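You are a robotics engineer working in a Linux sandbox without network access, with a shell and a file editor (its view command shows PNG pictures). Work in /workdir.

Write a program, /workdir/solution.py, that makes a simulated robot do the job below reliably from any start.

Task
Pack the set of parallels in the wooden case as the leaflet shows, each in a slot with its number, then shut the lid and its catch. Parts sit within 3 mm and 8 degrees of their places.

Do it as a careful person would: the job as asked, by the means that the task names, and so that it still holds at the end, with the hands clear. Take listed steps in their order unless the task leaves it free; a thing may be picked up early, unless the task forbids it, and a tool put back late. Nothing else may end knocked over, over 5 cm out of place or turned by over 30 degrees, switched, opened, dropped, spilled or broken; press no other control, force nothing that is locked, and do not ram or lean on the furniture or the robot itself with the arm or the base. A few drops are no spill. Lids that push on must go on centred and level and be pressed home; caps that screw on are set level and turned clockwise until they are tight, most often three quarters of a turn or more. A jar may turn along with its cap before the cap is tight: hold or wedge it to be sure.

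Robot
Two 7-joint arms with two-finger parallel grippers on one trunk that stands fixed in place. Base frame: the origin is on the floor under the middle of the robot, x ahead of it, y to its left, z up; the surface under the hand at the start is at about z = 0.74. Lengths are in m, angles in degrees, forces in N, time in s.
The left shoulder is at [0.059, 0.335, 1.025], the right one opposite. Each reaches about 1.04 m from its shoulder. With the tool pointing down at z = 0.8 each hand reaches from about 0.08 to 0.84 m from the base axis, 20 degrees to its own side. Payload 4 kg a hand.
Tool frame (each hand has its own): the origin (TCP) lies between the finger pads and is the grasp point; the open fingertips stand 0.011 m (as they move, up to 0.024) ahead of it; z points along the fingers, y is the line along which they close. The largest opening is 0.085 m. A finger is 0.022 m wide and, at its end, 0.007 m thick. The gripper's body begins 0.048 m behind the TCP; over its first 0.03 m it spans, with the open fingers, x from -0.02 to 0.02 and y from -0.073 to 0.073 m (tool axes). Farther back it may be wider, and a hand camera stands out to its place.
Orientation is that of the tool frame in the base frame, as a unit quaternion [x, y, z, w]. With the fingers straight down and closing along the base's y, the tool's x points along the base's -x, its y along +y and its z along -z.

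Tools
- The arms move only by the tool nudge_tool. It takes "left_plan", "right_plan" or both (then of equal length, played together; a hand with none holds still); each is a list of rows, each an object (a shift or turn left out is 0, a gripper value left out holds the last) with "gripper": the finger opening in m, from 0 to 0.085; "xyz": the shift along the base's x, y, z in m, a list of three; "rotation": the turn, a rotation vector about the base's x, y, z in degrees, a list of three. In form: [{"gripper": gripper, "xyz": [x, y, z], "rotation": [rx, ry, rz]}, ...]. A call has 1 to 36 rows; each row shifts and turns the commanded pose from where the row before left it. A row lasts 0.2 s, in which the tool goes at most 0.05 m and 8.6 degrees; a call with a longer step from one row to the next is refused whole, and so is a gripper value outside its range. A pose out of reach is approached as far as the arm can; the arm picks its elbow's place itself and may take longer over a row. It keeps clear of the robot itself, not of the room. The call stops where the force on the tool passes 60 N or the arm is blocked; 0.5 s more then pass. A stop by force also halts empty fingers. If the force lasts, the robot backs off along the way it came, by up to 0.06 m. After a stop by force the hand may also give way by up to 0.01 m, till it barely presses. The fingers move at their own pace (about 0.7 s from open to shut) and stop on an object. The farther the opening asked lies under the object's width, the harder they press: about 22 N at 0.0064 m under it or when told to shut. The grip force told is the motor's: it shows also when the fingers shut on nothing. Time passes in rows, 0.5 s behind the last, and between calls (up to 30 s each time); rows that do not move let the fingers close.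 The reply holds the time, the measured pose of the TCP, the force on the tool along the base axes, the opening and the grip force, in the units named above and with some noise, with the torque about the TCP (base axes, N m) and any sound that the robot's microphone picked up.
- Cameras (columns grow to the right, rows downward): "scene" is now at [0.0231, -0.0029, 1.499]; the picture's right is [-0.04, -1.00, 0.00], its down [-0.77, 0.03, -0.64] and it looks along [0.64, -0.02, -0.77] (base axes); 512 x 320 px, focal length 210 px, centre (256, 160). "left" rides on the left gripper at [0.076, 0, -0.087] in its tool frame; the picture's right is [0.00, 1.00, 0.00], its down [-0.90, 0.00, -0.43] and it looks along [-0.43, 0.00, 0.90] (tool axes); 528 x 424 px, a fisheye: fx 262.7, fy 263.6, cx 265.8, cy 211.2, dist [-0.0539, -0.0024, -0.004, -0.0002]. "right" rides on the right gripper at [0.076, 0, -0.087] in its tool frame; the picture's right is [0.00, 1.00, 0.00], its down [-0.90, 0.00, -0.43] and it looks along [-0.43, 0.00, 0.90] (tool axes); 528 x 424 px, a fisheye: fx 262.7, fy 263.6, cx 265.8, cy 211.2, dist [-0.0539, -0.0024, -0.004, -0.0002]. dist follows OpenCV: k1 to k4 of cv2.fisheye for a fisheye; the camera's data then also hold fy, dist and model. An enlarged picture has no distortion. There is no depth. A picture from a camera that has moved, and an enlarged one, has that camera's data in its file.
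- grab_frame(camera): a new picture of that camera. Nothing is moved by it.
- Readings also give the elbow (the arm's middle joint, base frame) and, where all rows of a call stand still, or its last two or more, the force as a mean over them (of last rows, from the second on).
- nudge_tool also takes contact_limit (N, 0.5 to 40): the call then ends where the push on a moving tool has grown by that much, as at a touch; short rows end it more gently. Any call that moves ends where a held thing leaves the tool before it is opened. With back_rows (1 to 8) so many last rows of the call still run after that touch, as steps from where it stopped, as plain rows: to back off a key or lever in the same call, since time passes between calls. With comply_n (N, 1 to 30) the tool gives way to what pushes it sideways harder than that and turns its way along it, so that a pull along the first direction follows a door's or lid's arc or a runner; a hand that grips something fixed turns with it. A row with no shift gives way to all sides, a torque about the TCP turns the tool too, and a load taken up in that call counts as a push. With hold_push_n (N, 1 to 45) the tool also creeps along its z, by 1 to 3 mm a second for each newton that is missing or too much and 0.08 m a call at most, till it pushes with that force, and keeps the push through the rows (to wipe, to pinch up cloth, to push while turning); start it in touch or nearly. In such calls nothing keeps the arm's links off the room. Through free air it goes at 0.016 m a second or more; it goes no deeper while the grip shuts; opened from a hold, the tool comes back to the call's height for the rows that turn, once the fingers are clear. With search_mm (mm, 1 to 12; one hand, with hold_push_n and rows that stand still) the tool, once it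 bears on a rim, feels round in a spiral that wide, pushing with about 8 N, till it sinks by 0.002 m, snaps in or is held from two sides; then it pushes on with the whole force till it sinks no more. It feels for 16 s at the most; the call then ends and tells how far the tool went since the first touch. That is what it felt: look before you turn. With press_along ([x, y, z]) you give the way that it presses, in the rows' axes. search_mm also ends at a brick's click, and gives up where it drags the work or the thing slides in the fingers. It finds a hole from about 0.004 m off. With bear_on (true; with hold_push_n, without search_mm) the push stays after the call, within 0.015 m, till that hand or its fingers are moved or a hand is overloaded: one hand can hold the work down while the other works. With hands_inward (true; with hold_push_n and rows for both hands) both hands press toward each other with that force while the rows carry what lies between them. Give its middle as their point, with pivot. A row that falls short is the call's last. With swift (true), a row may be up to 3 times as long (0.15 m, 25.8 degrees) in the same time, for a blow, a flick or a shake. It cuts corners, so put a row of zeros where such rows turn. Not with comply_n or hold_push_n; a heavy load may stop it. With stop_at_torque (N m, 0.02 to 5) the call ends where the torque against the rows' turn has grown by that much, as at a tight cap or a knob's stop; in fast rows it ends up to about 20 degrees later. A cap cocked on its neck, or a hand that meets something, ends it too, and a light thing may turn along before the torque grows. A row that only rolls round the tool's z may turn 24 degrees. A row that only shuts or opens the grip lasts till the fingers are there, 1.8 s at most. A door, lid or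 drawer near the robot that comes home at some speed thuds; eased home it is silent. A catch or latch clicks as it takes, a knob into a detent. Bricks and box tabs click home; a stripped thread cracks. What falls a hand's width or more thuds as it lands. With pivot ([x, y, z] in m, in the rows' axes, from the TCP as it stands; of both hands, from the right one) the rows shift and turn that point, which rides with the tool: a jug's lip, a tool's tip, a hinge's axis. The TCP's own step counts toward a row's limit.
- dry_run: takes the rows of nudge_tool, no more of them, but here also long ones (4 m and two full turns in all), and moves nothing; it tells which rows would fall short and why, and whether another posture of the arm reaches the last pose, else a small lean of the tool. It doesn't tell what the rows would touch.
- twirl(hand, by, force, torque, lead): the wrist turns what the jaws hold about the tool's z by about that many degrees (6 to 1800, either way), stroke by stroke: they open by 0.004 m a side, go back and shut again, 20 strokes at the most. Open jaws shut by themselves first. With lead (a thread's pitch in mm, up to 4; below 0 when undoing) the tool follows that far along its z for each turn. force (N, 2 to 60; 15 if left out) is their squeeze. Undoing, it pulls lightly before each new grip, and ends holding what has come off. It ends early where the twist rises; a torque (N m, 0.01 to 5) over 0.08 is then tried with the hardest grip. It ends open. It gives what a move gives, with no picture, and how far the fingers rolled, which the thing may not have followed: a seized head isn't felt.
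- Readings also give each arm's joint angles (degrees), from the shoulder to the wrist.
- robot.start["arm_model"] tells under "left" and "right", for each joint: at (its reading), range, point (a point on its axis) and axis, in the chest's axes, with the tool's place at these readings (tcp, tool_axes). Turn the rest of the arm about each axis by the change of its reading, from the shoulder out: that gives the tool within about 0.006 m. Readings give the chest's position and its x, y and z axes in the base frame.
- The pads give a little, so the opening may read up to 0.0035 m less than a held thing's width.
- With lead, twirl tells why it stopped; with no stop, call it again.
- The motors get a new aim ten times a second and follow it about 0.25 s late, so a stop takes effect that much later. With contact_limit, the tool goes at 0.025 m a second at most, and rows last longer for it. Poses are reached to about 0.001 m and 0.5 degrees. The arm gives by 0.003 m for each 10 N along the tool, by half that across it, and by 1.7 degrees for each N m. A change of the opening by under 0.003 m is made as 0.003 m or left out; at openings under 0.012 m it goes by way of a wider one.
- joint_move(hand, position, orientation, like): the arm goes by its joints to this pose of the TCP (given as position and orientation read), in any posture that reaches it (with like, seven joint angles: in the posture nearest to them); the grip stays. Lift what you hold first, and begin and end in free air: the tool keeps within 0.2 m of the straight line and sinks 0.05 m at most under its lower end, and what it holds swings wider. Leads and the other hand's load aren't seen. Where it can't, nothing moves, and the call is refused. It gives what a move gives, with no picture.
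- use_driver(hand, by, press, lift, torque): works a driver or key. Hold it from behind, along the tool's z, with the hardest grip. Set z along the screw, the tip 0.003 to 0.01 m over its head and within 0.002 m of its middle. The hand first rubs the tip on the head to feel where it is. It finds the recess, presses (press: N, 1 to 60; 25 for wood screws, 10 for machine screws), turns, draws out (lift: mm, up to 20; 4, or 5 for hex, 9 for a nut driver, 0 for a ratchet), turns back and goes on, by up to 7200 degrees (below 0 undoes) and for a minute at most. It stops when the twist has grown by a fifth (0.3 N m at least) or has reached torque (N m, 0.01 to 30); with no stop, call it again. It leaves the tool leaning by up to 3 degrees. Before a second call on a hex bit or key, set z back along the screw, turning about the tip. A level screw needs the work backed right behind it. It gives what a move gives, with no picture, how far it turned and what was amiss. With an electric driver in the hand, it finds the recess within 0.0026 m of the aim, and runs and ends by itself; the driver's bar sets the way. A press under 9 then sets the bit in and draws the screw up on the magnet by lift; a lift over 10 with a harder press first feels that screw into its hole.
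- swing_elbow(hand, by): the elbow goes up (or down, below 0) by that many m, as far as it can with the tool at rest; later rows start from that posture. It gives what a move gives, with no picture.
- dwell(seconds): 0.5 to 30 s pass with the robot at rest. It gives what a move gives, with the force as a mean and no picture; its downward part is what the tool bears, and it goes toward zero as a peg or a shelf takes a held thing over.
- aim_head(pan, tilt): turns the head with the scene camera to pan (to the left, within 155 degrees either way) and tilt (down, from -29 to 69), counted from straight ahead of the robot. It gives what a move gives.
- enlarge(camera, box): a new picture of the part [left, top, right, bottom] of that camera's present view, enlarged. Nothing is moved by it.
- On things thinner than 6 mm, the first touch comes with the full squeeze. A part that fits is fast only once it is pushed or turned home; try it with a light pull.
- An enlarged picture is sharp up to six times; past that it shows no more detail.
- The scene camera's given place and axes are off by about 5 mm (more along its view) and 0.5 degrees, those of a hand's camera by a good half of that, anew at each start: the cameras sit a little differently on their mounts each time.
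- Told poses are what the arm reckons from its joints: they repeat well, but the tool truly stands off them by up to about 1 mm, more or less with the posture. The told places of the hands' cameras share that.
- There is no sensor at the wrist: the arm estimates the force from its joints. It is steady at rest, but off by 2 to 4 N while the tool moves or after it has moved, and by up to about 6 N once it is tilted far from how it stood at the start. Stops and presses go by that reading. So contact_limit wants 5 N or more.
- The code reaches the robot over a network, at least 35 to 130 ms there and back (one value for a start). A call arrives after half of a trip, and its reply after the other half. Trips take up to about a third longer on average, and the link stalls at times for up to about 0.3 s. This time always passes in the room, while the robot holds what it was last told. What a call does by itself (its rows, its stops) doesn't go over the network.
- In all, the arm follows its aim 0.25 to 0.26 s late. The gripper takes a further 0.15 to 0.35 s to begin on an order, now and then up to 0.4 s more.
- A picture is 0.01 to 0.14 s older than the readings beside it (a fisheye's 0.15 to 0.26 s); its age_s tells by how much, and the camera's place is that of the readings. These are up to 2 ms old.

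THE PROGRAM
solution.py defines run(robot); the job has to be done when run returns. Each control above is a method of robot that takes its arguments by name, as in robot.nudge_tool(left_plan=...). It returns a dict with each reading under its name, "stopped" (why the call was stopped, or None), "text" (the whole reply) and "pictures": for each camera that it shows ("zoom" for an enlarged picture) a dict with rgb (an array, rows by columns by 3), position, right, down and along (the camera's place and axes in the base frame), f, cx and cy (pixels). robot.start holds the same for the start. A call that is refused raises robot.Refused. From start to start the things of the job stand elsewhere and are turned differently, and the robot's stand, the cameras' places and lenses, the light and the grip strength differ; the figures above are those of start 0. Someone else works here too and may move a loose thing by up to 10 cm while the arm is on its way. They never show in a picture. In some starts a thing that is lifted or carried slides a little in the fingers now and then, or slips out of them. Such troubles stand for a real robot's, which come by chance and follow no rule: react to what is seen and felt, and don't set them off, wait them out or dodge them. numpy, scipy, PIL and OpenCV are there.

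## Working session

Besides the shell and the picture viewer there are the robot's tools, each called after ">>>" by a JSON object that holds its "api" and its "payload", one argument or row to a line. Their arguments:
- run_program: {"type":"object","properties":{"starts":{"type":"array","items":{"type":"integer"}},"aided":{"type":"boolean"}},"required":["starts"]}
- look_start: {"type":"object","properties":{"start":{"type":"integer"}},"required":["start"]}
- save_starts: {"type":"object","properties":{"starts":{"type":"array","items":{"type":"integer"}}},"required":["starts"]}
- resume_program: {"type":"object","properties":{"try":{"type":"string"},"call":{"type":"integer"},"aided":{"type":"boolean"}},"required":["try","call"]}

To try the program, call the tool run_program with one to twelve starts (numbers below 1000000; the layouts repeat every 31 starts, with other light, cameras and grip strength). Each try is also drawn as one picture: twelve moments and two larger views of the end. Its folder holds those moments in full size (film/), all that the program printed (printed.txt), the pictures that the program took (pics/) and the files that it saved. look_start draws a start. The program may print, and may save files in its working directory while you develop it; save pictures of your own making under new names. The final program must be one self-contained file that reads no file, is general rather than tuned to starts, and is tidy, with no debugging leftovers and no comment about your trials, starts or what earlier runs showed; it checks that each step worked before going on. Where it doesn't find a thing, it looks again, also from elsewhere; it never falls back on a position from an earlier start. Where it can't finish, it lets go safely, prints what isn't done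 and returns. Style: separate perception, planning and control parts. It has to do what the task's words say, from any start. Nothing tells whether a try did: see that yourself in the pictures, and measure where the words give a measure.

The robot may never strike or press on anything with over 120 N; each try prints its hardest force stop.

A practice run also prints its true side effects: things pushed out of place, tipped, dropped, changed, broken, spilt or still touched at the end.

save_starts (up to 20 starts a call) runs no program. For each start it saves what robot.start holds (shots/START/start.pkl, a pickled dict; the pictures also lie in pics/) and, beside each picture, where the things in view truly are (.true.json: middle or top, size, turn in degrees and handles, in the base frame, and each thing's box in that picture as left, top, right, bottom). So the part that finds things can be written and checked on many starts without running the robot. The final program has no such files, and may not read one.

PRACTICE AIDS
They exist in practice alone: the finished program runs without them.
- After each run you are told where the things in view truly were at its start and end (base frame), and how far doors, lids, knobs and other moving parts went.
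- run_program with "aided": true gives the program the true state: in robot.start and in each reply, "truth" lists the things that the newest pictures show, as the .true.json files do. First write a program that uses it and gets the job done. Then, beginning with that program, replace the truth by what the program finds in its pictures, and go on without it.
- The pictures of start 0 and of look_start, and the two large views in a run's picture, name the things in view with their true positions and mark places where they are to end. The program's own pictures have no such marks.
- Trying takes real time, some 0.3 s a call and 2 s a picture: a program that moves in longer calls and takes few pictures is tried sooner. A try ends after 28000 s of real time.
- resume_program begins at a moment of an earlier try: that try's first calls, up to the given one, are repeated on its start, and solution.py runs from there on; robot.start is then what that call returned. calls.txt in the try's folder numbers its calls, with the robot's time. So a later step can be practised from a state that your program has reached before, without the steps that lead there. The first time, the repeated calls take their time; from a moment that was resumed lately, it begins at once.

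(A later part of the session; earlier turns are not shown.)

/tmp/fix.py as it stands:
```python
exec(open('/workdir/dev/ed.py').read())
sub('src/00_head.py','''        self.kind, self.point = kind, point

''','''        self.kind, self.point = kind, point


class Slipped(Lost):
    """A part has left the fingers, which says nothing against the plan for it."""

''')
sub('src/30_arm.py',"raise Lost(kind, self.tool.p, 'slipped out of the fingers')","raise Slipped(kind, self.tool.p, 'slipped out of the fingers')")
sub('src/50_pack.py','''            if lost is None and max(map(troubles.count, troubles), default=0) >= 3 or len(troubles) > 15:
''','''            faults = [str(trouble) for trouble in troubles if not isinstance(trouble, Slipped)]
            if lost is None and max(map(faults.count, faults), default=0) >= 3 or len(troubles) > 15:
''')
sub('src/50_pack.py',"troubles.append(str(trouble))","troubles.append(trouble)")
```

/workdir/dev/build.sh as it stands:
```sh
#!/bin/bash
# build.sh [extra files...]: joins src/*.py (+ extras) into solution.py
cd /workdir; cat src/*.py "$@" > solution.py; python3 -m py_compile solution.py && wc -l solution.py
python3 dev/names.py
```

```bash
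cd /workdir && sed -i "s#'src/#'#g" /tmp/fix.py && python3 /tmp/fix.py; sed -n 38,52p src/00_head.py; dev/build.sh dev/log.py; diff /tmp/sol031.py solution.py
```

```text
class Lost(Trouble):
    """A part is no longer where it was known to be."""

    def __init__(self, kind, point, how):
        super().__init__(f'the {kind.name} {how}')
        self.kind, self.point = kind, point


class Slipped(Lost):
    """A part has left the fingers, which says nothing against the plan for it."""


# ======================================================================================
2705 solution.py
ATTR? arm shape 1138
47a48,51
> class Slipped(Lost):
>     """A part has left the fingers, which says nothing against the plan for it."""
> 
> 
530c534
<     return fitted @ about.inverse() if np.sum(support > 0.2) >= max(20, 0.85 * len(support)) else None
---
>     return fitted @ about.inverse() if np.sum(support > 0.2) >= max(20, 0.78 * len(support)) else None
2006c2010
<             raise Lost(kind, self.tool.p, 'slipped out of the fingers')
---
>             raise Slipped(kind, self.tool.p, 'slipped out of the fingers')
2421c2425
<         lean = RELEASE_LEAN * (kind in PARALLELS.values()) * bench.case.R[:, 0]
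---
>         lean = RELEASE_LEAN * (kind in map(PARALLELS.get, SIZES[1:])) * bench.case.R[:, 0]
2523c2527,2528
<             if lost is None and max(map(troubles.count, troubles), default=0) >= 3 or len(troubles) > 15:
---
>             faults = [str(trouble) for trouble in troubles if not isinstance(trouble, Slipped)]
>             if lost is None and max(map(faults.count, faults), default=0) >= 3 or len(troubles) > 15:
2539c2544
<                 troubles.append(str(trouble))
---
>                 troubles.append(trouble)
```

>>> {"api": "run_program", "payload": {
  "starts": [160,161,162,163,164,165,167,169,170,187,188,189]
}}

```text
start 160: the program ran to its end; ended at 1101 s after 502 calls; force stops 0; side effects: none; picture: runs/032_start160/film.png
truly, at the start (base frame, m): wooden case middle [0.692, 0.086, 0.754], turned 178.0 degrees; steel parallel middle [0.536, 0.345, 0.76], turned -90.0 degrees; steel parallel middle [0.568, 0.345, 0.756], turned -90.0 degrees; steel parallel middle [0.6, 0.345, 0.766], turned -90.0 degrees; steel parallel middle [0.632, 0.345, 0.758], turned -90.0 degrees; steel parallel middle [0.664, 0.345, 0.764], turned -90.0 degrees; steel parallel middle [0.696, 0.345, 0.77], turned -90.0 degrees; steel parallel middle [0.728, 0.345, 0.762], turned -90.0 degrees; steel parallel middle [0.76, 0.345, 0.768], turned -90.0 degrees; steel parallel middle [0.536, -0.195, 0.758], turned -90.0 degrees; steel parallel middle [0.568, -0.195, 0.762], turned -90.0 degrees; steel parallel middle [0.6, -0.195, 0.756], turned -90.0 degrees; steel parallel middle [0.632, -0.195, 0.768], turned -90.0 degrees; steel parallel middle [0.664, -0.195, 0.76], turned -90.0 degrees; steel parallel middle [0.696, -0.195, 0.766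], turned -90.0 degrees; steel parallel middle [0.728, -0.195, 0.77], turned -90.0 degrees
truly, at the end (base frame, m): wooden case middle [0.692, 0.086, 0.754], turned 178.0 degrees; steel parallel middle [0.766, 0.114, 0.773], turned 178.0 degrees; steel parallel middle [0.769, 0.158, 0.769], turned 178.0 degrees; steel parallel middle [0.766, 0.048, 0.779], turned 178.0 degrees; steel parallel middle [0.768, 0.136, 0.771], turned 178.0 degrees; steel parallel middle [0.765, 0.07, 0.777], turned 178.0 degrees; steel parallel middle [0.764, 0.002, 0.783], turned 178.0 degrees; steel parallel middle [0.765, 0.092, 0.775], turned 179.0 degrees; steel parallel middle [0.765, 0.026, 0.781], turned 178.0 degrees; steel parallel middle [0.619, 0.096, 0.775], turned 178.0 degrees; steel parallel middle [0.621, 0.162, 0.769], turned 178.0 degrees; steel parallel middle [0.617, 0.03, 0.781], turned -2.0 degrees; steel parallel middle [0.619, 0.118, 0.773], turned 178.0 degrees; steel parallel middle [0.618, 0.052, 0.779], turned -2.0 degrees; steel parallel middle [0.617, 0.008, 0.783], turned 179.0 degrees; steel parallel middle [0.618, 0.074, 0.777], turned -2.0 degrees
Trouble: the oilstone slipped out of the fingers.
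Trouble: the 34 mm parallel slipped out of the fingers.
Trouble: the 34 mm parallel slipped out of the fingers.
Trouble: the 34 mm parallel slipped out of the fingers.
Trouble: the 34 mm parallel is not where it was.

start 161: the program ran to its end; ended at 867 s after 401 calls; force stops 0; side effects: none; picture: runs/032_start161/film.png
truly, at the start (base frame, m): wooden case middle [0.669, -0.057, 0.754], turned -2.0 degrees; steel parallel middle [0.486, 0.295, 0.76], turned -90.0 degrees; steel parallel middle [0.518, 0.295, 0.756], turned -90.0 degrees; steel parallel middle [0.55, 0.295, 0.766], turned -90.0 degrees; steel parallel middle [0.582, 0.295, 0.758], turned -90.0 degrees; steel parallel middle [0.614, 0.295, 0.764], turned -90.0 degrees; steel parallel middle [0.646, 0.295, 0.77], turned -90.0 degrees; steel parallel middle [0.678, 0.295, 0.762], turned -90.0 degrees; steel parallel middle [0.71, 0.295, 0.768], turned -90.0 degrees; steel parallel middle [0.486, -0.245, 0.758], turned -90.0 degrees; steel parallel middle [0.518, -0.245, 0.762], turned -90.0 degrees; steel parallel middle [0.55, -0.245, 0.756], turned -90.0 degrees; steel parallel middle [0.582, -0.245, 0.768], turned -90.0 degrees; steel parallel middle [0.614, -0.245, 0.76], turned -90.0 degrees; steel parallel middle [0.646, -0.245, 0.766], turned -90.0 degrees; steel parallel middle [0.678, -0.245, 0.77], turned -90.0 degrees
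truly, at the end (base frame, m): wooden case middle [0.669, -0.057, 0.754], turned -2.0 degrees; steel parallel middle [0.595, -0.084, 0.773], turned -2.0 degrees; steel parallel middle [0.593, -0.128, 0.769], turned -2.0 degrees; steel parallel middle [0.598, -0.018, 0.779], turned -2.0 degrees; steel parallel middle [0.594, -0.106, 0.771], turned -2.0 degrees; steel parallel middle [0.597, -0.04, 0.777], turned -2.0 degrees; steel parallel middle [0.747, 0.02, 0.783], turned -2.0 degrees; steel parallel middle [0.596, -0.062, 0.775], turned -2.0 degrees; steel parallel middle [0.746, -0.002, 0.781], turned -2.0 degrees; steel parallel middle [0.744, -0.068, 0.775], turned 178.0 degrees; steel parallel middle [0.741, -0.134, 0.769], turned 178.0 degrees; steel parallel middle [0.599, 0.004, 0.781], turned 178.0 degrees; steel parallel middle [0.743, -0.09, 0.773], turned 178.0 degrees; steel parallel middle [0.745, -0.024, 0.779], turned 178.0 degrees; steel parallel middle [0.599, 0.026, 0.783], turned 178.0 degrees; steel parallel middle [0.743, -0.046, 0.777], turned 178.0 degrees

start 162: the program ran to its end; ended at 828 s after 400 calls; force stops 0; side effects: none; picture: runs/032_start162/film.png
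truly, at the start (base frame, m): wooden case middle [0.62, 0.006, 0.754], turned -12.0 degrees; steel parallel middle [0.486, 0.295, 0.76], turned -90.0 degrees; steel parallel middle [0.518, 0.295, 0.756], turned -90.0 degrees; steel parallel middle [0.55, 0.295, 0.766], turned -90.0 degrees; steel parallel middle [0.582, 0.295, 0.758], turned -90.0 degrees; steel parallel middle [0.614, 0.295, 0.764], turned -90.0 degrees; steel parallel middle [0.646, 0.295, 0.77], turned -90.0 degrees; steel parallel middle [0.678, 0.295, 0.762], turned -90.0 degrees; steel parallel middle [0.71, 0.295, 0.768], turned -90.0 degrees; steel parallel middle [0.486, -0.245, 0.758], turned -90.0 degrees; steel parallel middle [0.518, -0.245, 0.762], turned -90.0 degrees; steel parallel middle [0.55, -0.245, 0.756], turned -90.0 degrees; steel parallel middle [0.582, -0.245, 0.768], turned -90.0 degrees; steel parallel middle [0.614, -0.245, 0.76], turned -90.0 degrees; steel parallel middle [0.646, -0.245, 0.766], turned -90.0 degrees; steel parallel middle [0.678, -0.245, 0.77], turned -90.0 degrees
truly, at the end (base frame, m): wooden case middle [0.621, 0.006, 0.754], turned -12.0 degrees; steel parallel middle [0.701, 0.026, 0.779], turned -12.0 degrees; steel parallel middle [0.538, -0.031, 0.771], turned 168.0 degrees; steel parallel middle [0.71, 0.069, 0.783], turned -12.0 degrees; steel parallel middle [0.547, 0.012, 0.775], turned -12.0 degrees; steel parallel middle [0.705, 0.048, 0.781], turned -12.0 degrees; steel parallel middle [0.692, -0.017, 0.775], turned 168.0 degrees; steel parallel middle [0.679, -0.082, 0.769], turned 168.0 degrees; steel parallel middle [0.561, 0.077, 0.781], turned 168.0 degrees; steel parallel middle [0.686, -0.038, 0.773], turned 168.0 degrees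; steel parallel middle [0.556, 0.056, 0.779], turned 168.0 degrees; steel parallel middle [0.565, 0.099, 0.783], turned 168.0 degrees; steel parallel middle [0.552, 0.034, 0.777], turned 168.0 degrees; oil phial middle [0.632, 0.059, 0.782], turned 148.0 degrees; deburring stone middle [0.616, -0.019, 0.77], turned -12.0 degrees; light module middle [0.513, -0.5, 0.761], turned -90.0 degrees

start 163: the program ran to its end; ended at 910 s after 422 calls; force stops 0; side effects: none; picture: runs/032_start163/film.png
truly, at the start (base frame, m): wooden case middle [0.722, -0.113, 0.754], turned 150.0 degrees; steel parallel middle [0.486, 0.195, 0.76], turned -90.0 degrees; steel parallel middle [0.518, 0.195, 0.756], turned -90.0 degrees; steel parallel middle [0.55, 0.195, 0.766], turned -90.0 degrees; steel parallel middle [0.582, 0.195, 0.758], turned -90.0 degrees; steel parallel middle [0.614, 0.195, 0.764], turned -90.0 degrees; steel parallel middle [0.646, 0.195, 0.77], turned -90.0 degrees; steel parallel middle [0.678, 0.195, 0.762], turned -90.0 degrees; steel parallel middle [0.71, 0.195, 0.768], turned -90.0 degrees; steel parallel middle [0.486, -0.345, 0.758], turned -90.0 degrees; steel parallel middle [0.518, -0.345, 0.762], turned -90.0 degrees; steel parallel middle [0.55, -0.345, 0.756], turned -90.0 degrees; steel parallel middle [0.582, -0.345, 0.768], turned -90.0 degrees; steel parallel middle [0.614, -0.345, 0.76], turned -90.0 degrees; steel parallel middle [0.646, -0.345, 0.766], turned -90.0 degrees; steel parallel middle [0.678, -0.345, 0.77], turned -90.0 degrees
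truly, at the end (base frame, m): wooden case middle [0.702, -0.096, 0.754], turned 151.0 degrees; steel parallel middle [0.651, -0.034, 0.773], turned -29.0 degrees; steel parallel middle [0.803, -0.066, 0.769], turned -29.0 degrees; steel parallel middle [0.751, -0.163, 0.779], turned 152.0 degrees; steel parallel middle [0.663, -0.015, 0.771], turned -29.0 degrees; steel parallel middle [0.631, -0.073, 0.777], turned -29.0 degrees; steel parallel middle [0.6, -0.131, 0.783], turned -28.0 degrees; steel parallel middle [0.642, -0.054, 0.775], turned -29.0 degrees; steel parallel middle [0.61, -0.112, 0.781], turned -29.0 degrees; oil phial middle [0.677, -0.144, 0.782], turned -41.0 degrees; deburring stone middle [0.715, -0.073, 0.77], turned 150.0 degrees; light module middle [0.513, -0.6, 0.761], turned -90.0 degrees; guide bar middle [0.603, 0.509, 0.746], turned 0.0 degrees; light module middle [0.608, -0.6, 0.761], turned -90.0 degrees; light module middle [0.513, -0.69, 0.761], turned -90.0 degrees; guide bar middle [0.603, 0.561, 0.746], turned 0.0 degrees
Trouble: the oilstone had to be pushed.

start 164: the program ran to its end; ended at 949 s after 434 calls; force stops 0; side effects: none; picture: runs/032_start164/film.png
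truly, at the start (base frame, m): wooden case middle [0.62, 0.037, 0.754], turned -172.0 degrees; steel parallel middle [0.486, 0.295, 0.76], turned -90.0 degrees; steel parallel middle [0.518, 0.295, 0.756], turned -90.0 degrees; steel parallel middle [0.55, 0.295, 0.766], turned -90.0 degrees; steel parallel middle [0.582, 0.295, 0.758], turned -90.0 degrees; steel parallel middle [0.614, 0.295, 0.764], turned -90.0 degrees; steel parallel middle [0.646, 0.295, 0.77], turned -90.0 degrees; steel parallel middle [0.678, 0.295, 0.762], turned -90.0 degrees; steel parallel middle [0.71, 0.295, 0.768], turned -90.0 degrees; steel parallel middle [0.486, -0.245, 0.758], turned -90.0 degrees; steel parallel middle [0.518, -0.245, 0.762], turned -90.0 degrees; steel parallel middle [0.55, -0.245, 0.756], turned -90.0 degrees; steel parallel middle [0.582, -0.245, 0.768], turned -90.0 degrees; steel parallel middle [0.614, -0.245, 0.76], turned -90.0 degrees; steel parallel middle [0.646, -0.245, 0.766], turned -90.0 degrees; steel parallel middle [0.678, -0.245, 0.77], turned -90.0 degrees
truly, at the end (base frame, m): wooden case middle [0.62, 0.037, 0.754], turned -172.0 degrees; steel parallel middle [0.69, 0.077, 0.773], turned 8.0 degrees; steel parallel middle [0.684, 0.121, 0.769], turned 8.0 degrees; steel parallel middle [0.553, -0.009, 0.779], turned 8.0 degrees; steel parallel middle [0.687, 0.099, 0.771], turned 8.0 degrees; steel parallel middle [0.696, 0.034, 0.777], turned 8.0 degrees; steel parallel middle [0.559, -0.052, 0.783], turned 8.0 degrees; steel parallel middle [0.692, 0.055, 0.775], turned 8.0 degrees; steel parallel middle [0.703, -0.01, 0.781], turned 8.0 degrees; steel parallel middle [0.55, 0.013, 0.777], turned -172.0 degrees; oil phial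 middle [0.627, -0.017, 0.782], turned 139.0 degrees; deburring stone middle [0.617, 0.063, 0.77], turned 8.0 degrees; light module middle [0.513, -0.5, 0.761], turned -90.0 degrees; light module middle [0.513, -0.59, 0.761], turned -90.0 degrees; light module middle [0.608, -0.5, 0.761], turned -90.0 degrees; light module middle [0.608, -0.59, 0.761], turned -90.0 degrees
Trouble: the 34 mm parallel slipped out of the fingers.
Trouble: the 34 mm parallel had to be pushed.

start 165: the program ran to its end; ended at 915 s after 415 calls; force stops 0; side effects: none; picture: runs/032_start165/film.png
truly, at the start (base frame, m): wooden case middle [0.684, -0.003, 0.754], turned 165.0 degrees; steel parallel middle [0.486, 0.295, 0.76], turned -90.0 degrees; steel parallel middle [0.518, 0.295, 0.756], turned -90.0 degrees; steel parallel middle [0.55, 0.295, 0.766], turned -90.0 degrees; steel parallel middle [0.582, 0.295, 0.758], turned -90.0 degrees; steel parallel middle [0.614, 0.295, 0.764], turned -90.0 degrees; steel parallel middle [0.646, 0.295, 0.77], turned -90.0 degrees; steel parallel middle [0.678, 0.295, 0.762], turned -90.0 degrees; steel parallel middle [0.71, 0.295, 0.768], turned -90.0 degrees; steel parallel middle [0.486, -0.245, 0.758], turned -90.0 degrees; steel parallel middle [0.518, -0.245, 0.762], turned -90.0 degrees; steel parallel middle [0.55, -0.245, 0.756], turned -90.0 degrees; steel parallel middle [0.582, -0.245, 0.768], turned -90.0 degrees; steel parallel middle [0.614, -0.245, 0.76], turned -90.0 degrees; steel parallel middle [0.646, -0.245, 0.766], turned -90.0 degrees; steel parallel middle [0.678, -0.245, 0.77], turned -90.0 degrees
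truly, at the end (base frame, m): wooden case middle [0.668, -0.001, 0.754], turned 167.0 degrees; steel parallel middle [0.746, 0.012, 0.773], turned -13.0 degrees; steel parallel middle [0.756, 0.055, 0.769], turned -13.0 degrees; steel parallel middle [0.588, -0.019, 0.779], turned -13.0 degrees; steel parallel middle [0.751, 0.034, 0.771], turned -13.0 degrees; steel parallel middle [0.593, 0.002, 0.777], turned -13.0 degrees; steel parallel middle [0.722, -0.095, 0.783], turned -13.0 degrees; steel parallel middle [0.741, -0.009, 0.775], turned -13.0 degrees; steel parallel middle [0.583, -0.041, 0.781], turned -13.0 degrees; deburring stone middle [0.673, 0.023, 0.77], turned 166.0 degrees; light module middle [0.513, -0.5, 0.761], turned -90.0 degrees; light module middle [0.513, -0.59, 0.761], turned -90.0 degrees; light module middle [0.608, -0.5, 0.761], turned -90.0 degrees; light module middle [0.608, -0.59, 0.761], turned -90.0 degrees; terminal housing middle [0.513, -0.68, 0.761], turned -90.0 degrees; guide bar middle [0.603, 0.609, 0.746], turned 0.0 degrees

start 167: the program ran to its end; ended at 806 s after 395 calls; force stops 0; side effects: none; picture: runs/032_start167/film.png
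truly, at the start (base frame, m): wooden case middle [0.597, -0.014, 0.754], turned -7.0 degrees; steel parallel middle [0.486, 0.295, 0.76], turned -90.0 degrees; steel parallel middle [0.518, 0.295, 0.756], turned -90.0 degrees; steel parallel middle [0.55, 0.295, 0.766], turned -90.0 degrees; steel parallel middle [0.582, 0.295, 0.758], turned -90.0 degrees; steel parallel middle [0.614, 0.295, 0.764], turned -90.0 degrees; steel parallel middle [0.646, 0.295, 0.77], turned -90.0 degrees; steel parallel middle [0.678, 0.295, 0.762], turned -90.0 degrees; steel parallel middle [0.71, 0.295, 0.768], turned -90.0 degrees; steel parallel middle [0.486, -0.245, 0.758], turned -90.0 degrees; steel parallel middle [0.518, -0.245, 0.762], turned -90.0 degrees; steel parallel middle [0.55, -0.245, 0.756], turned -90.0 degrees; steel parallel middle [0.582, -0.245, 0.768], turned -90.0 degrees; steel parallel middle [0.614, -0.245, 0.76], turned -90.0 degrees; steel parallel middle [0.646, -0.245, 0.766], turned -90.0 degrees; steel parallel middle [0.678, -0.245, 0.77], turned -90.0 degrees
truly, at the end (base frame, m): wooden case middle [0.597, -0.014, 0.754], turned -7.0 degrees; steel parallel middle [0.521, -0.035, 0.773], turned -7.0 degrees; steel parallel middle [0.516, -0.079, 0.769], turned -7.0 degrees; steel parallel middle [0.675, 0.012, 0.779], turned -7.0 degrees; steel parallel middle [0.518, -0.057, 0.771], turned -7.0 degrees; steel parallel middle [0.527, 0.008, 0.777], turned -7.0 degrees; steel parallel middle [0.682, 0.055, 0.783], turned -7.0 degrees; steel parallel middle [0.524, -0.013, 0.775], turned -7.0 degrees; steel parallel middle [0.678, 0.033, 0.781], turned -7.0 degrees; steel parallel middle [0.671, -0.032, 0.775], turned 173.0 degrees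; steel parallel middle [0.662, -0.097, 0.769], turned 173.0 degrees; steel parallel middle [0.532, 0.052, 0.781], turned 173.0 degrees; steel parallel middle [0.668, -0.054, 0.773], turned 173.0 degrees; steel parallel middle [0.529, 0.03, 0.779], turned 173.0 degrees; steel parallel middle [0.535, 0.074, 0.783], turned 173.0 degrees; steel parallel middle [0.672, -0.01, 0.777], turned 173.0 degrees

start 169: the program ran to its end; ended at 755 s after 400 calls; force stops 0; side effects: none; picture: runs/032_start169/film.png
truly, at the start (base frame, m): wooden case middle [0.636, -0.011, 0.754], turned 103.0 degrees; steel parallel middle [0.486, 0.295, 0.76], turned -90.0 degrees; steel parallel middle [0.518, 0.295, 0.756], turned -90.0 degrees; steel parallel middle [0.55, 0.295, 0.766], turned -90.0 degrees; steel parallel middle [0.582, 0.295, 0.758], turned -90.0 degrees; steel parallel middle [0.614, 0.295, 0.764], turned -90.0 degrees; steel parallel middle [0.646, 0.295, 0.77], turned -90.0 degrees; steel parallel middle [0.678, 0.295, 0.762], turned -90.0 degrees; steel parallel middle [0.71, 0.295, 0.768], turned -90.0 degrees; steel parallel middle [0.486, -0.245, 0.758], turned -90.0 degrees; steel parallel middle [0.518, -0.245, 0.762], turned -90.0 degrees; steel parallel middle [0.55, -0.245, 0.756], turned -90.0 degrees; steel parallel middle [0.582, -0.245, 0.768], turned -90.0 degrees; steel parallel middle [0.614, -0.245, 0.76], turned -90.0 degrees; steel parallel middle [0.646, -0.245, 0.766], turned -90.0 degrees; steel parallel middle [0.678, -0.245, 0.77], turned -90.0 degrees
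truly, at the end (base frame, m): wooden case middle [0.634, 0.004, 0.754], turned 104.0 degrees; steel parallel middle [0.646, 0.082, 0.773], turned -76.0 degrees; steel parallel middle [0.689, 0.093, 0.769], turned -76.0 degrees; steel parallel middle [0.582, 0.067, 0.779], turned -76.0 degrees; steel parallel middle [0.667, 0.088, 0.771], turned -76.0 degrees; steel parallel middle [0.603, 0.072, 0.777], turned -76.0 degrees; steel parallel middle [0.575, -0.087, 0.783], turned -76.0 degrees; steel parallel middle [0.625, 0.077, 0.775], turned -76.0 degrees; steel parallel middle [0.56, 0.061, 0.781], turned -76.0 degrees; steel parallel middle [0.66, -0.065, 0.775], turned 104.0 degrees; steel parallel middle [0.724, -0.051, 0.769], turned -76.0 degrees; steel parallel middle [0.596, -0.081, 0.781], turned 104.0 degrees; steel parallel middle [0.681, -0.06, 0.773], turned -76.0 degrees; steel parallel middle [0.617, -0.076, 0.779], turned -76.0 degrees; steel parallel middle [0.539, 0.058, 0.783], turned -76.0 degrees; steel parallel middle [0.638, -0.071, 0.777], turned -76.0 degrees

start 170: the program ran to its end; ended at 828 s after 406 calls; force stops 0; side effects: none; picture: runs/032_start170/film.png
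truly, at the start (base frame, m): wooden case middle [0.609, 0.131, 0.754], turned 93.0 degrees; steel parallel middle [0.486, 0.345, 0.76], turned -90.0 degrees; steel parallel middle [0.518, 0.345, 0.756], turned -90.0 degrees; steel parallel middle [0.55, 0.345, 0.766], turned -90.0 degrees; steel parallel middle [0.582, 0.345, 0.758], turned -90.0 degrees; steel parallel middle [0.614, 0.345, 0.764], turned -90.0 degrees; steel parallel middle [0.646, 0.345, 0.77], turned -90.0 degrees; steel parallel middle [0.678, 0.345, 0.762], turned -90.0 degrees; steel parallel middle [0.71, 0.345, 0.768], turned -90.0 degrees; steel parallel middle [0.486, -0.195, 0.758], turned -90.0 degrees; steel parallel middle [0.518, -0.195, 0.762], turned -90.0 degrees; steel parallel middle [0.55, -0.195, 0.756], turned -90.0 degrees; steel parallel middle [0.582, -0.195, 0.768], turned -90.0 degrees; steel parallel middle [0.614, -0.195, 0.76], turned -90.0 degrees; steel parallel middle [0.646, -0.195, 0.766], turned -90.0 degrees; steel parallel middle [0.678, -0.195, 0.77], turned -90.0 degrees
truly, at the end (base frame, m): wooden case middle [0.592, 0.115, 0.754], turned 91.0 degrees; steel parallel middle [0.621, 0.189, 0.773], turned 91.0 degrees; steel parallel middle [0.665, 0.19, 0.769], turned 91.0 degrees; steel parallel middle [0.555, 0.188, 0.779], turned 91.0 degrees; steel parallel middle [0.643, 0.189, 0.771], turned 91.0 degrees; steel parallel middle [0.577, 0.189, 0.777], turned 91.0 degrees; steel parallel middle [0.513, 0.039, 0.783], turned 91.0 degrees; steel parallel middle [0.599, 0.188, 0.775], turned 91.0 degrees; steel parallel middle [0.533, 0.188, 0.781], turned 91.0 degrees; steel parallel middle [0.645, 0.042, 0.771], turned -89.0 degrees; steel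 parallel middle [0.601, 0.042, 0.775], turned -89.0 degrees; steel parallel middle [0.667, 0.043, 0.769], turned -89.0 degrees; steel parallel middle [0.535, 0.041, 0.781], turned -89.0 degrees; steel parallel middle [0.623, 0.042, 0.773], turned -89.0 degrees; steel parallel middle [0.557, 0.041, 0.779], turned -89.0 degrees; steel parallel middle [0.511, 0.189, 0.783], turned -89.0 degrees
Stopped: the catch is out of reach. Not done: shutting the catch.

start 187: the program ran to its end; ended at 883 s after 438 calls; force stops 0; side effects: none; picture: runs/032_start187/film.png
truly, at the start (base frame, m): wooden case middle [0.679, -0.017, 0.754], turned 82.0 degrees; steel parallel middle [0.536, 0.245, 0.76], turned -90.0 degrees; steel parallel middle [0.568, 0.245, 0.756], turned -90.0 degrees; steel parallel middle [0.6, 0.245, 0.766], turned -90.0 degrees; steel parallel middle [0.632, 0.245, 0.758], turned -90.0 degrees; steel parallel middle [0.664, 0.245, 0.764], turned -90.0 degrees; steel parallel middle [0.696, 0.245, 0.77], turned -90.0 degrees; steel parallel middle [0.728, 0.245, 0.762], turned -90.0 degrees; steel parallel middle [0.76, 0.245, 0.768], turned -90.0 degrees; steel parallel middle [0.536, -0.295, 0.758], turned -90.0 degrees; steel parallel middle [0.568, -0.295, 0.762], turned -90.0 degrees; steel parallel middle [0.6, -0.295, 0.756], turned -90.0 degrees; steel parallel middle [0.632, -0.295, 0.768], turned -90.0 degrees; steel parallel middle [0.664, -0.295, 0.76], turned -90.0 degrees; steel parallel middle [0.696, -0.295, 0.766], turned -90.0 degrees; steel parallel middle [0.728, -0.295, 0.77], turned -90.0 degrees
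truly, at the end (base frame, m): wooden case middle [0.616, -0.02, 0.754], turned 80.0 degrees; steel parallel middle [0.659, 0.046, 0.773], turned 80.0 degrees; steel parallel middle [0.702, 0.039, 0.769], turned -100.0 degrees; steel parallel middle [0.594, 0.058, 0.779], turned -100.0 degrees; steel parallel middle [0.68, 0.044, 0.771], turned -100.0 degrees; steel parallel middle [0.615, 0.054, 0.777], turned -100.0 degrees; steel parallel middle [0.524, -0.08, 0.783], turned -100.0 degrees; steel parallel middle [0.637, 0.05, 0.775], turned 80.0 degrees; steel parallel middle [0.546, -0.084, 0.781], turned -100.0 degrees; steel parallel middle [0.654, -0.102, 0.771], turned -100.0 degrees; steel parallel middle [0.611, -0.094, 0.775], turned -100.0 degrees; steel parallel middle [0.676, -0.105, 0.769], turned -100.0 degrees; steel parallel middle [0.572, 0.063, 0.781], turned -100.0 degrees; steel parallel middle [0.633, -0.098, 0.773], turned -100.0 degrees; steel parallel middle [0.568, -0.086, 0.779], turned -100.0 degrees; steel parallel middle [0.551, 0.067, 0.783], turned -100.0 degrees
Trouble: the 30 mm parallel slipped out of the fingers.

start 188: the program ran to its end; ended at 788 s after 400 calls; force stops 0; side effects: none; picture: runs/032_start188/film.png
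truly, at the start (base frame, m): wooden case middle [0.676, 0.027, 0.754], turned 79.0 degrees; steel parallel middle [0.486, 0.295, 0.76], turned -90.0 degrees; steel parallel middle [0.518, 0.295, 0.756], turned -90.0 degrees; steel parallel middle [0.55, 0.295, 0.766], turned -90.0 degrees; steel parallel middle [0.582, 0.295, 0.758], turned -90.0 degrees; steel parallel middle [0.614, 0.295, 0.764], turned -90.0 degrees; steel parallel middle [0.646, 0.295, 0.77], turned -90.0 degrees; steel parallel middle [0.678, 0.295, 0.762], turned -90.0 degrees; steel parallel middle [0.71, 0.295, 0.768], turned -90.0 degrees; steel parallel middle [0.486, -0.245, 0.758], turned -90.0 degrees; steel parallel middle [0.518, -0.245, 0.762], turned -90.0 degrees; steel parallel middle [0.55, -0.245, 0.756], turned -90.0 degrees; steel parallel middle [0.582, -0.245, 0.768], turned -90.0 degrees; steel parallel middle [0.614, -0.245, 0.76], turned -90.0 degrees; steel parallel middle [0.646, -0.245, 0.766], turned -90.0 degrees; steel parallel middle [0.678, -0.245, 0.77], turned -90.0 degrees
truly, at the end (base frame, m): wooden case middle [0.636, 0.026, 0.754], turned 77.0 degrees; steel parallel middle [0.682, 0.091, 0.773], turned 77.0 degrees; steel parallel middle [0.725, 0.083, 0.769], turned -103.0 degrees; steel parallel middle [0.617, 0.105, 0.779], turned 77.0 degrees; steel parallel middle [0.703, 0.086, 0.771], turned -103.0 degrees; steel parallel middle [0.639, 0.101, 0.777], turned -103.0 degrees; steel parallel middle [0.542, -0.029, 0.783], turned -103.0 degrees; steel parallel middle [0.66, 0.096, 0.775], turned -103.0 degrees; steel parallel middle [0.596, 0.11, 0.781], turned -103.0 degrees; steel parallel middle [0.628, -0.047, 0.775], turned -103.0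 degrees; steel parallel middle [0.692, -0.061, 0.769], turned -103.0 degrees; steel parallel middle [0.564, -0.033, 0.781], turned -103.0 degrees; steel parallel middle [0.65, -0.052, 0.773], turned -103.0 degrees; steel parallel middle [0.585, -0.037, 0.779], turned -103.0 degrees; steel parallel middle [0.575, 0.117, 0.783], turned -103.0 degrees; steel parallel middle [0.607, -0.042, 0.777], turned -103.0 degrees

start 189: the program ran to its end; ended at 851 s after 407 calls; force stops 0; side effects: none; picture: runs/032_start189/film.png
truly, at the start (base frame, m): wooden case middle [0.68, 0.015, 0.754], turned 36.0 degrees; steel parallel middle [0.486, 0.295, 0.76], turned -90.0 degrees; steel parallel middle [0.518, 0.295, 0.756], turned -90.0 degrees; steel parallel middle [0.55, 0.295, 0.766], turned -90.0 degrees; steel parallel middle [0.582, 0.295, 0.758], turned -90.0 degrees; steel parallel middle [0.614, 0.295, 0.764], turned -90.0 degrees; steel parallel middle [0.646, 0.295, 0.77], turned -90.0 degrees; steel parallel middle [0.678, 0.295, 0.762], turned -90.0 degrees; steel parallel middle [0.71, 0.295, 0.768], turned -90.0 degrees; steel parallel middle [0.486, -0.245, 0.758], turned -90.0 degrees; steel parallel middle [0.518, -0.245, 0.762], turned -90.0 degrees; steel parallel middle [0.55, -0.245, 0.756], turned -90.0 degrees; steel parallel middle [0.582, -0.245, 0.768], turned -90.0 degrees; steel parallel middle [0.614, -0.245, 0.76], turned -90.0 degrees; steel parallel middle [0.646, -0.245, 0.766], turned -90.0 degrees; steel parallel middle [0.678, -0.245, 0.77], turned -90.0 degrees
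truly, at the end (base frame, m): wooden case middle [0.664, 0.014, 0.754], turned 35.0 degrees; steel parallel middle [0.621, -0.053, 0.773], turned 35.0 degrees; steel parallel middle [0.644, -0.09, 0.769], turned 35.0 degrees; steel parallel middle [0.705, 0.085, 0.779], turned 35.0 degrees; steel parallel middle [0.608, -0.035, 0.775], turned -145.0 degrees; steel parallel middle [0.768, -0.005, 0.769], turned -145.0 degrees; steel parallel middle [0.571, 0.019, 0.781], turned -145.0 degrees; steel parallel middle [0.742, 0.031, 0.773], turned -145.0 degrees; steel parallel middle [0.583, 0.001, 0.779], turned -145.0 degrees; steel parallel middle [0.558, 0.037, 0.783], turned -145.0 degrees; steel parallel middle [0.596, -0.017, 0.777], turned -145.0 degrees; deburring stone middle [0.677, -0.007, 0.77], turned 35.0 degrees; light module middle [0.513, -0.5, 0.761], turned -90.0 degrees; light module middle [0.513, -0.59, 0.761], turned -90.0 degrees; light module middle [0.608, -0.5, 0.761], turned -90.0 degrees; light module middle [0.608, -0.59, 0.761], turned -90.0 degrees
```

View /workdir/runs/032_start170/film.png

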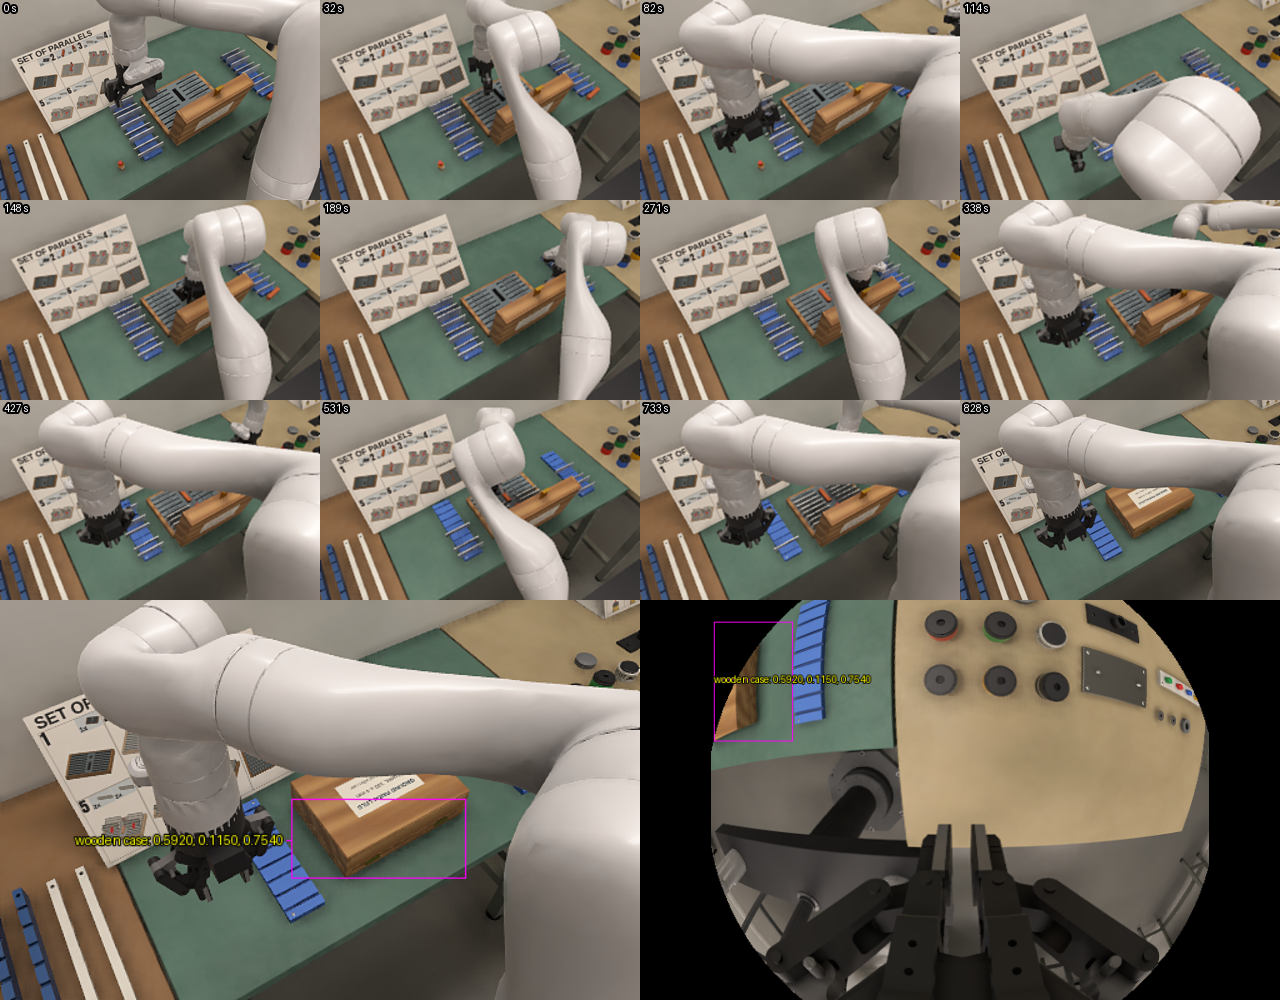

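```bash
cd /workdir && grep -n "TROUBLE\|!!\|PUSH\|STOPPED\|catch\| lid\| shut\|DRAG\|leg" runs/032_start170/log.txt | cut -c1-250; tail -25 runs/032_start170/log.txt | cut -c1-250; cat dev/sim.py; cat dev/log.py
```

```text
41: 213.3 v026 DRAG [array([-0.025, -0.025,  0.   ])] 1.0037471154768123
44: 230.8 v027   leg [ 6.4  5.9 -2.4] 0.0703
241: 817.8 v092   lid [-2.6, 0.2, 0.4, 0.1, -0.7, 0.2] [-8.2  4.1  1.1] 0.0259
242: 824.7 v093   shut [-0.5, 0.9, 0.2, 0.0, 0.0, 0.0] 120 0.9583333333333334
243: 824.7 v093 STOPPED the catch is out of reach
 732.5 v086   held [(0.68, [0.1, 0.2, -0.2, 0.0, -0.0, 0.0]), (0.63, [-0.1, 0.2, -0.8, -0.0, 0.0, -0.0]), (0.53, [-0.0, 0.1, -2.4, -0.0, 2.3, 0.0])]
 735.4 v087   case [0.1, 0.1, -0.0, 0.0, 0.0, -0.0]
 735.4 v087   held [(0.73, [0.9, 0.2, 0.1, -0.0, 0.0, 0.0]), (0.66, [-0.1, 0.1, -0.8, -0.0, 0.0, 0.0]), (0.59, [0.9, 0.2, -0.3, -0.0, 0.9, 0.0])]
 737.2 v087   stage True [-0.0, 0.1, -0.1, 0.3, -0.3, 0.0] [ 0.2  1.  -0.2]
 738.4 v087   stage True [-0.1, -0.1, -0.2, -0.2, -0.1, -0.0] [-0.4  1.3 -0.2]
 741.0 v087   stage True [0.0, -0.3, 0.2, 0.1, -0.0, -0.0] [-0.2  0.5 -0.3]
 742.9 v087   seat [1.4, -0.5, -0.1, 0.0, 0.0, -0.0] [-3.8 -2.2 11.6]
 749.4 v088   case [0.1, -0.2, -0.0, 0.0, 0.0, -0.1]
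 749.4 v088   seated [0.66 0.31 0.38 0.42]
 758.4 v089 TAKE 18 mm parallel left [0.7, -0.1, -0.1, -0.0, -0.0, 0.0] 0.74 cost 1.58 grip [-4.2, 0.0, 17.0]
 762.0 v089   pinch 0.0038 [-0.8 -0.2  0.9]
 771.1 v090   case [-0.7, -0.1, -0.0, 0.0, 0.0, 0.2]
 771.1 v090   held [(0.63, [0.8, -0.4, 0.1, 0.0, 0.0, -0.0]), (0.6, [-0.4, -0.3, -1.2, -0.0, 0.0, 0.1]), (0.48, [-0.5, -0.2, -2.4, -0.0, 1.2, 0.1])]
 774.0 v091   case [0.2, -0.0, 0.0, 0.0, 0.0, 0.0]
 774.0 v091   held [(0.7, [0.7, -0.2, 0.1, -0.0, 0.0, 0.0]), (0.63, [-0.5, -0.2, -1.2, -0.0, 0.0, 0.0]), (0.57, [0.8, -0.2, -1.1, -0.0, 1.6, 0.0])]
 775.6 v091   stage True [-0.7, 0.4, 0.2, -0.5, -0.2, 0.0] [ 0.3 -0.9  0.1]
 776.8 v091   stage True [-0.1, -0.1, 0.1, 0.2, -0.0, 0.0] [-0.1 -1.2 -1. ]
 779.4 v091   stage True [0.1, -0.3, -0.4, 0.1, -0.0, 0.0] [ 0.7 -2.2  0.1]
 781.2 v091   seat [1.6, 0.5, 0.2, 0.2, 0.1, 0.0] [-4.1 -0.5 12.7]
 787.5 v092   case [-0.1, -0.4, 0.1, 0.0, 0.0, 0.1]
 787.5 v092   seated [0.63 0.33 0.44 0.45]
 796.9 v092   pinch 0.0259 [-0.4  1.3  1. ]
 817.8 v092   lid [-2.6, 0.2, 0.4, 0.1, -0.7, 0.2] [-8.2  4.1  1.1] 0.0259
 824.7 v093   shut [-0.5, 0.9, 0.2, 0.0, 0.0, 0.0] 120 0.9583333333333334
 824.7 v093 STOPPED the catch is out of reach
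# offline planning on the known layouts
exec(open('/workdir/dev/lib.py').read())
sys.path.insert(0,'/workdir/dev'); from layouts import layout
import time
REACHES=[Reach([0.059,0.335,1.025]),Reach([0.059,-0.335,1.025])]
def bench_of(s):
    cx,cy,yaw,x0,yl,_=layout(s)
    case=Frame.level(cx,cy,INSERT_Z,yaw*DEG)@Frame(np.array([0,0.003,0]))
    top=Box.spanning(Frame(np.zeros(3)),[x0-0.09,yl-0.70,0],[x0+0.51,yl+0.26,2])
    racks=[Frame.level(x0+0.112,y,TABLE_Z+0.015) for y in (yl,yl-0.54)]
    b=Bench(top,racks,[leaflet_box([x0+0.295,yl-0.085],[0,yl+0.26])],case)
    for y,order in ((yl,(26,18,38,22,34,46,30,42)),(yl-0.54,(22,30,18,42,26,38,46,34))):
        for k,size in enumerate(order): b.parts.append(Part(PARALLELS[size],Frame.level(x0+0.032*k,y,RACK_FLOOR_Z+size*MM,np.pi/2)))
    return b

import pickle, time
np.set_printoptions(precision=4, suppress=True, linewidth=200, legacy='1.25')
LOG = {'file': open('log.txt', 'w', buffering=1), 'n': -2, 'time': 0.0}


def show(frame):
    if frame is None: return None
    return np.r_[frame.p / MM, Rotation.from_matrix(frame.R).as_rotvec(degrees=True)].round(1).tolist()


def log(*words, picture=None, arm=None, reply=None, plan=None, job=None, **_):
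    if job is not None: LOG['job'] = job
    if plan is not None and LOG.get('plans'): words = ('plan', plan)
    if reply is not None:
        LOG['time'] = reply['time_s']
        heard = [l for l in reply['text'].split('\n') if 'heard' in l]
        stop = reply['stopped'] and 'changed by as much' not in reply['stopped']
        if stop or heard or 'out of reach' in reply['text']:
            words = ('!!', arm.hand, reply['stopped'], heard, 'out of reach' in reply['text'] and 'OUT OF REACH', arm.read('joint angles'))
    if picture is not None:
        LOG['n'] += 1
        meta = {k: v for k, v in picture.items() if k != 'rgb'}
        job = LOG.get('job'); b = job and job.bench
        state = b and dict(case=(b.case.p, b.case.R), top=(b.top.frame.p, b.top.half), racks=[(r.p, r.R) for r in b.racks], lid=b.lid, leaflets=[(l.frame.p, l.frame.R, l.half) for l in b.leaflets],
                           parts=[(p.kind.name, p.frame.p, p.frame.R, p.seat) for p in b.parts])
        load = arm.load and (arm.load.kind.name, arm.load.frame.p, arm.load.frame.R)
        if LOG['n'] > 0:
            pickle.dump((meta, arm.hand, (arm.tool.p, arm.tool.R), (arm.mount.p, arm.mount.R), arm.tint, arm.opening, state, load), open(f'v{LOG["n"]:03d}.pkl', 'wb'))
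    if words:
        print(f'{LOG["time"]:6.1f} v{LOG["n"]:03d}', *words, file=LOG['file'])
```

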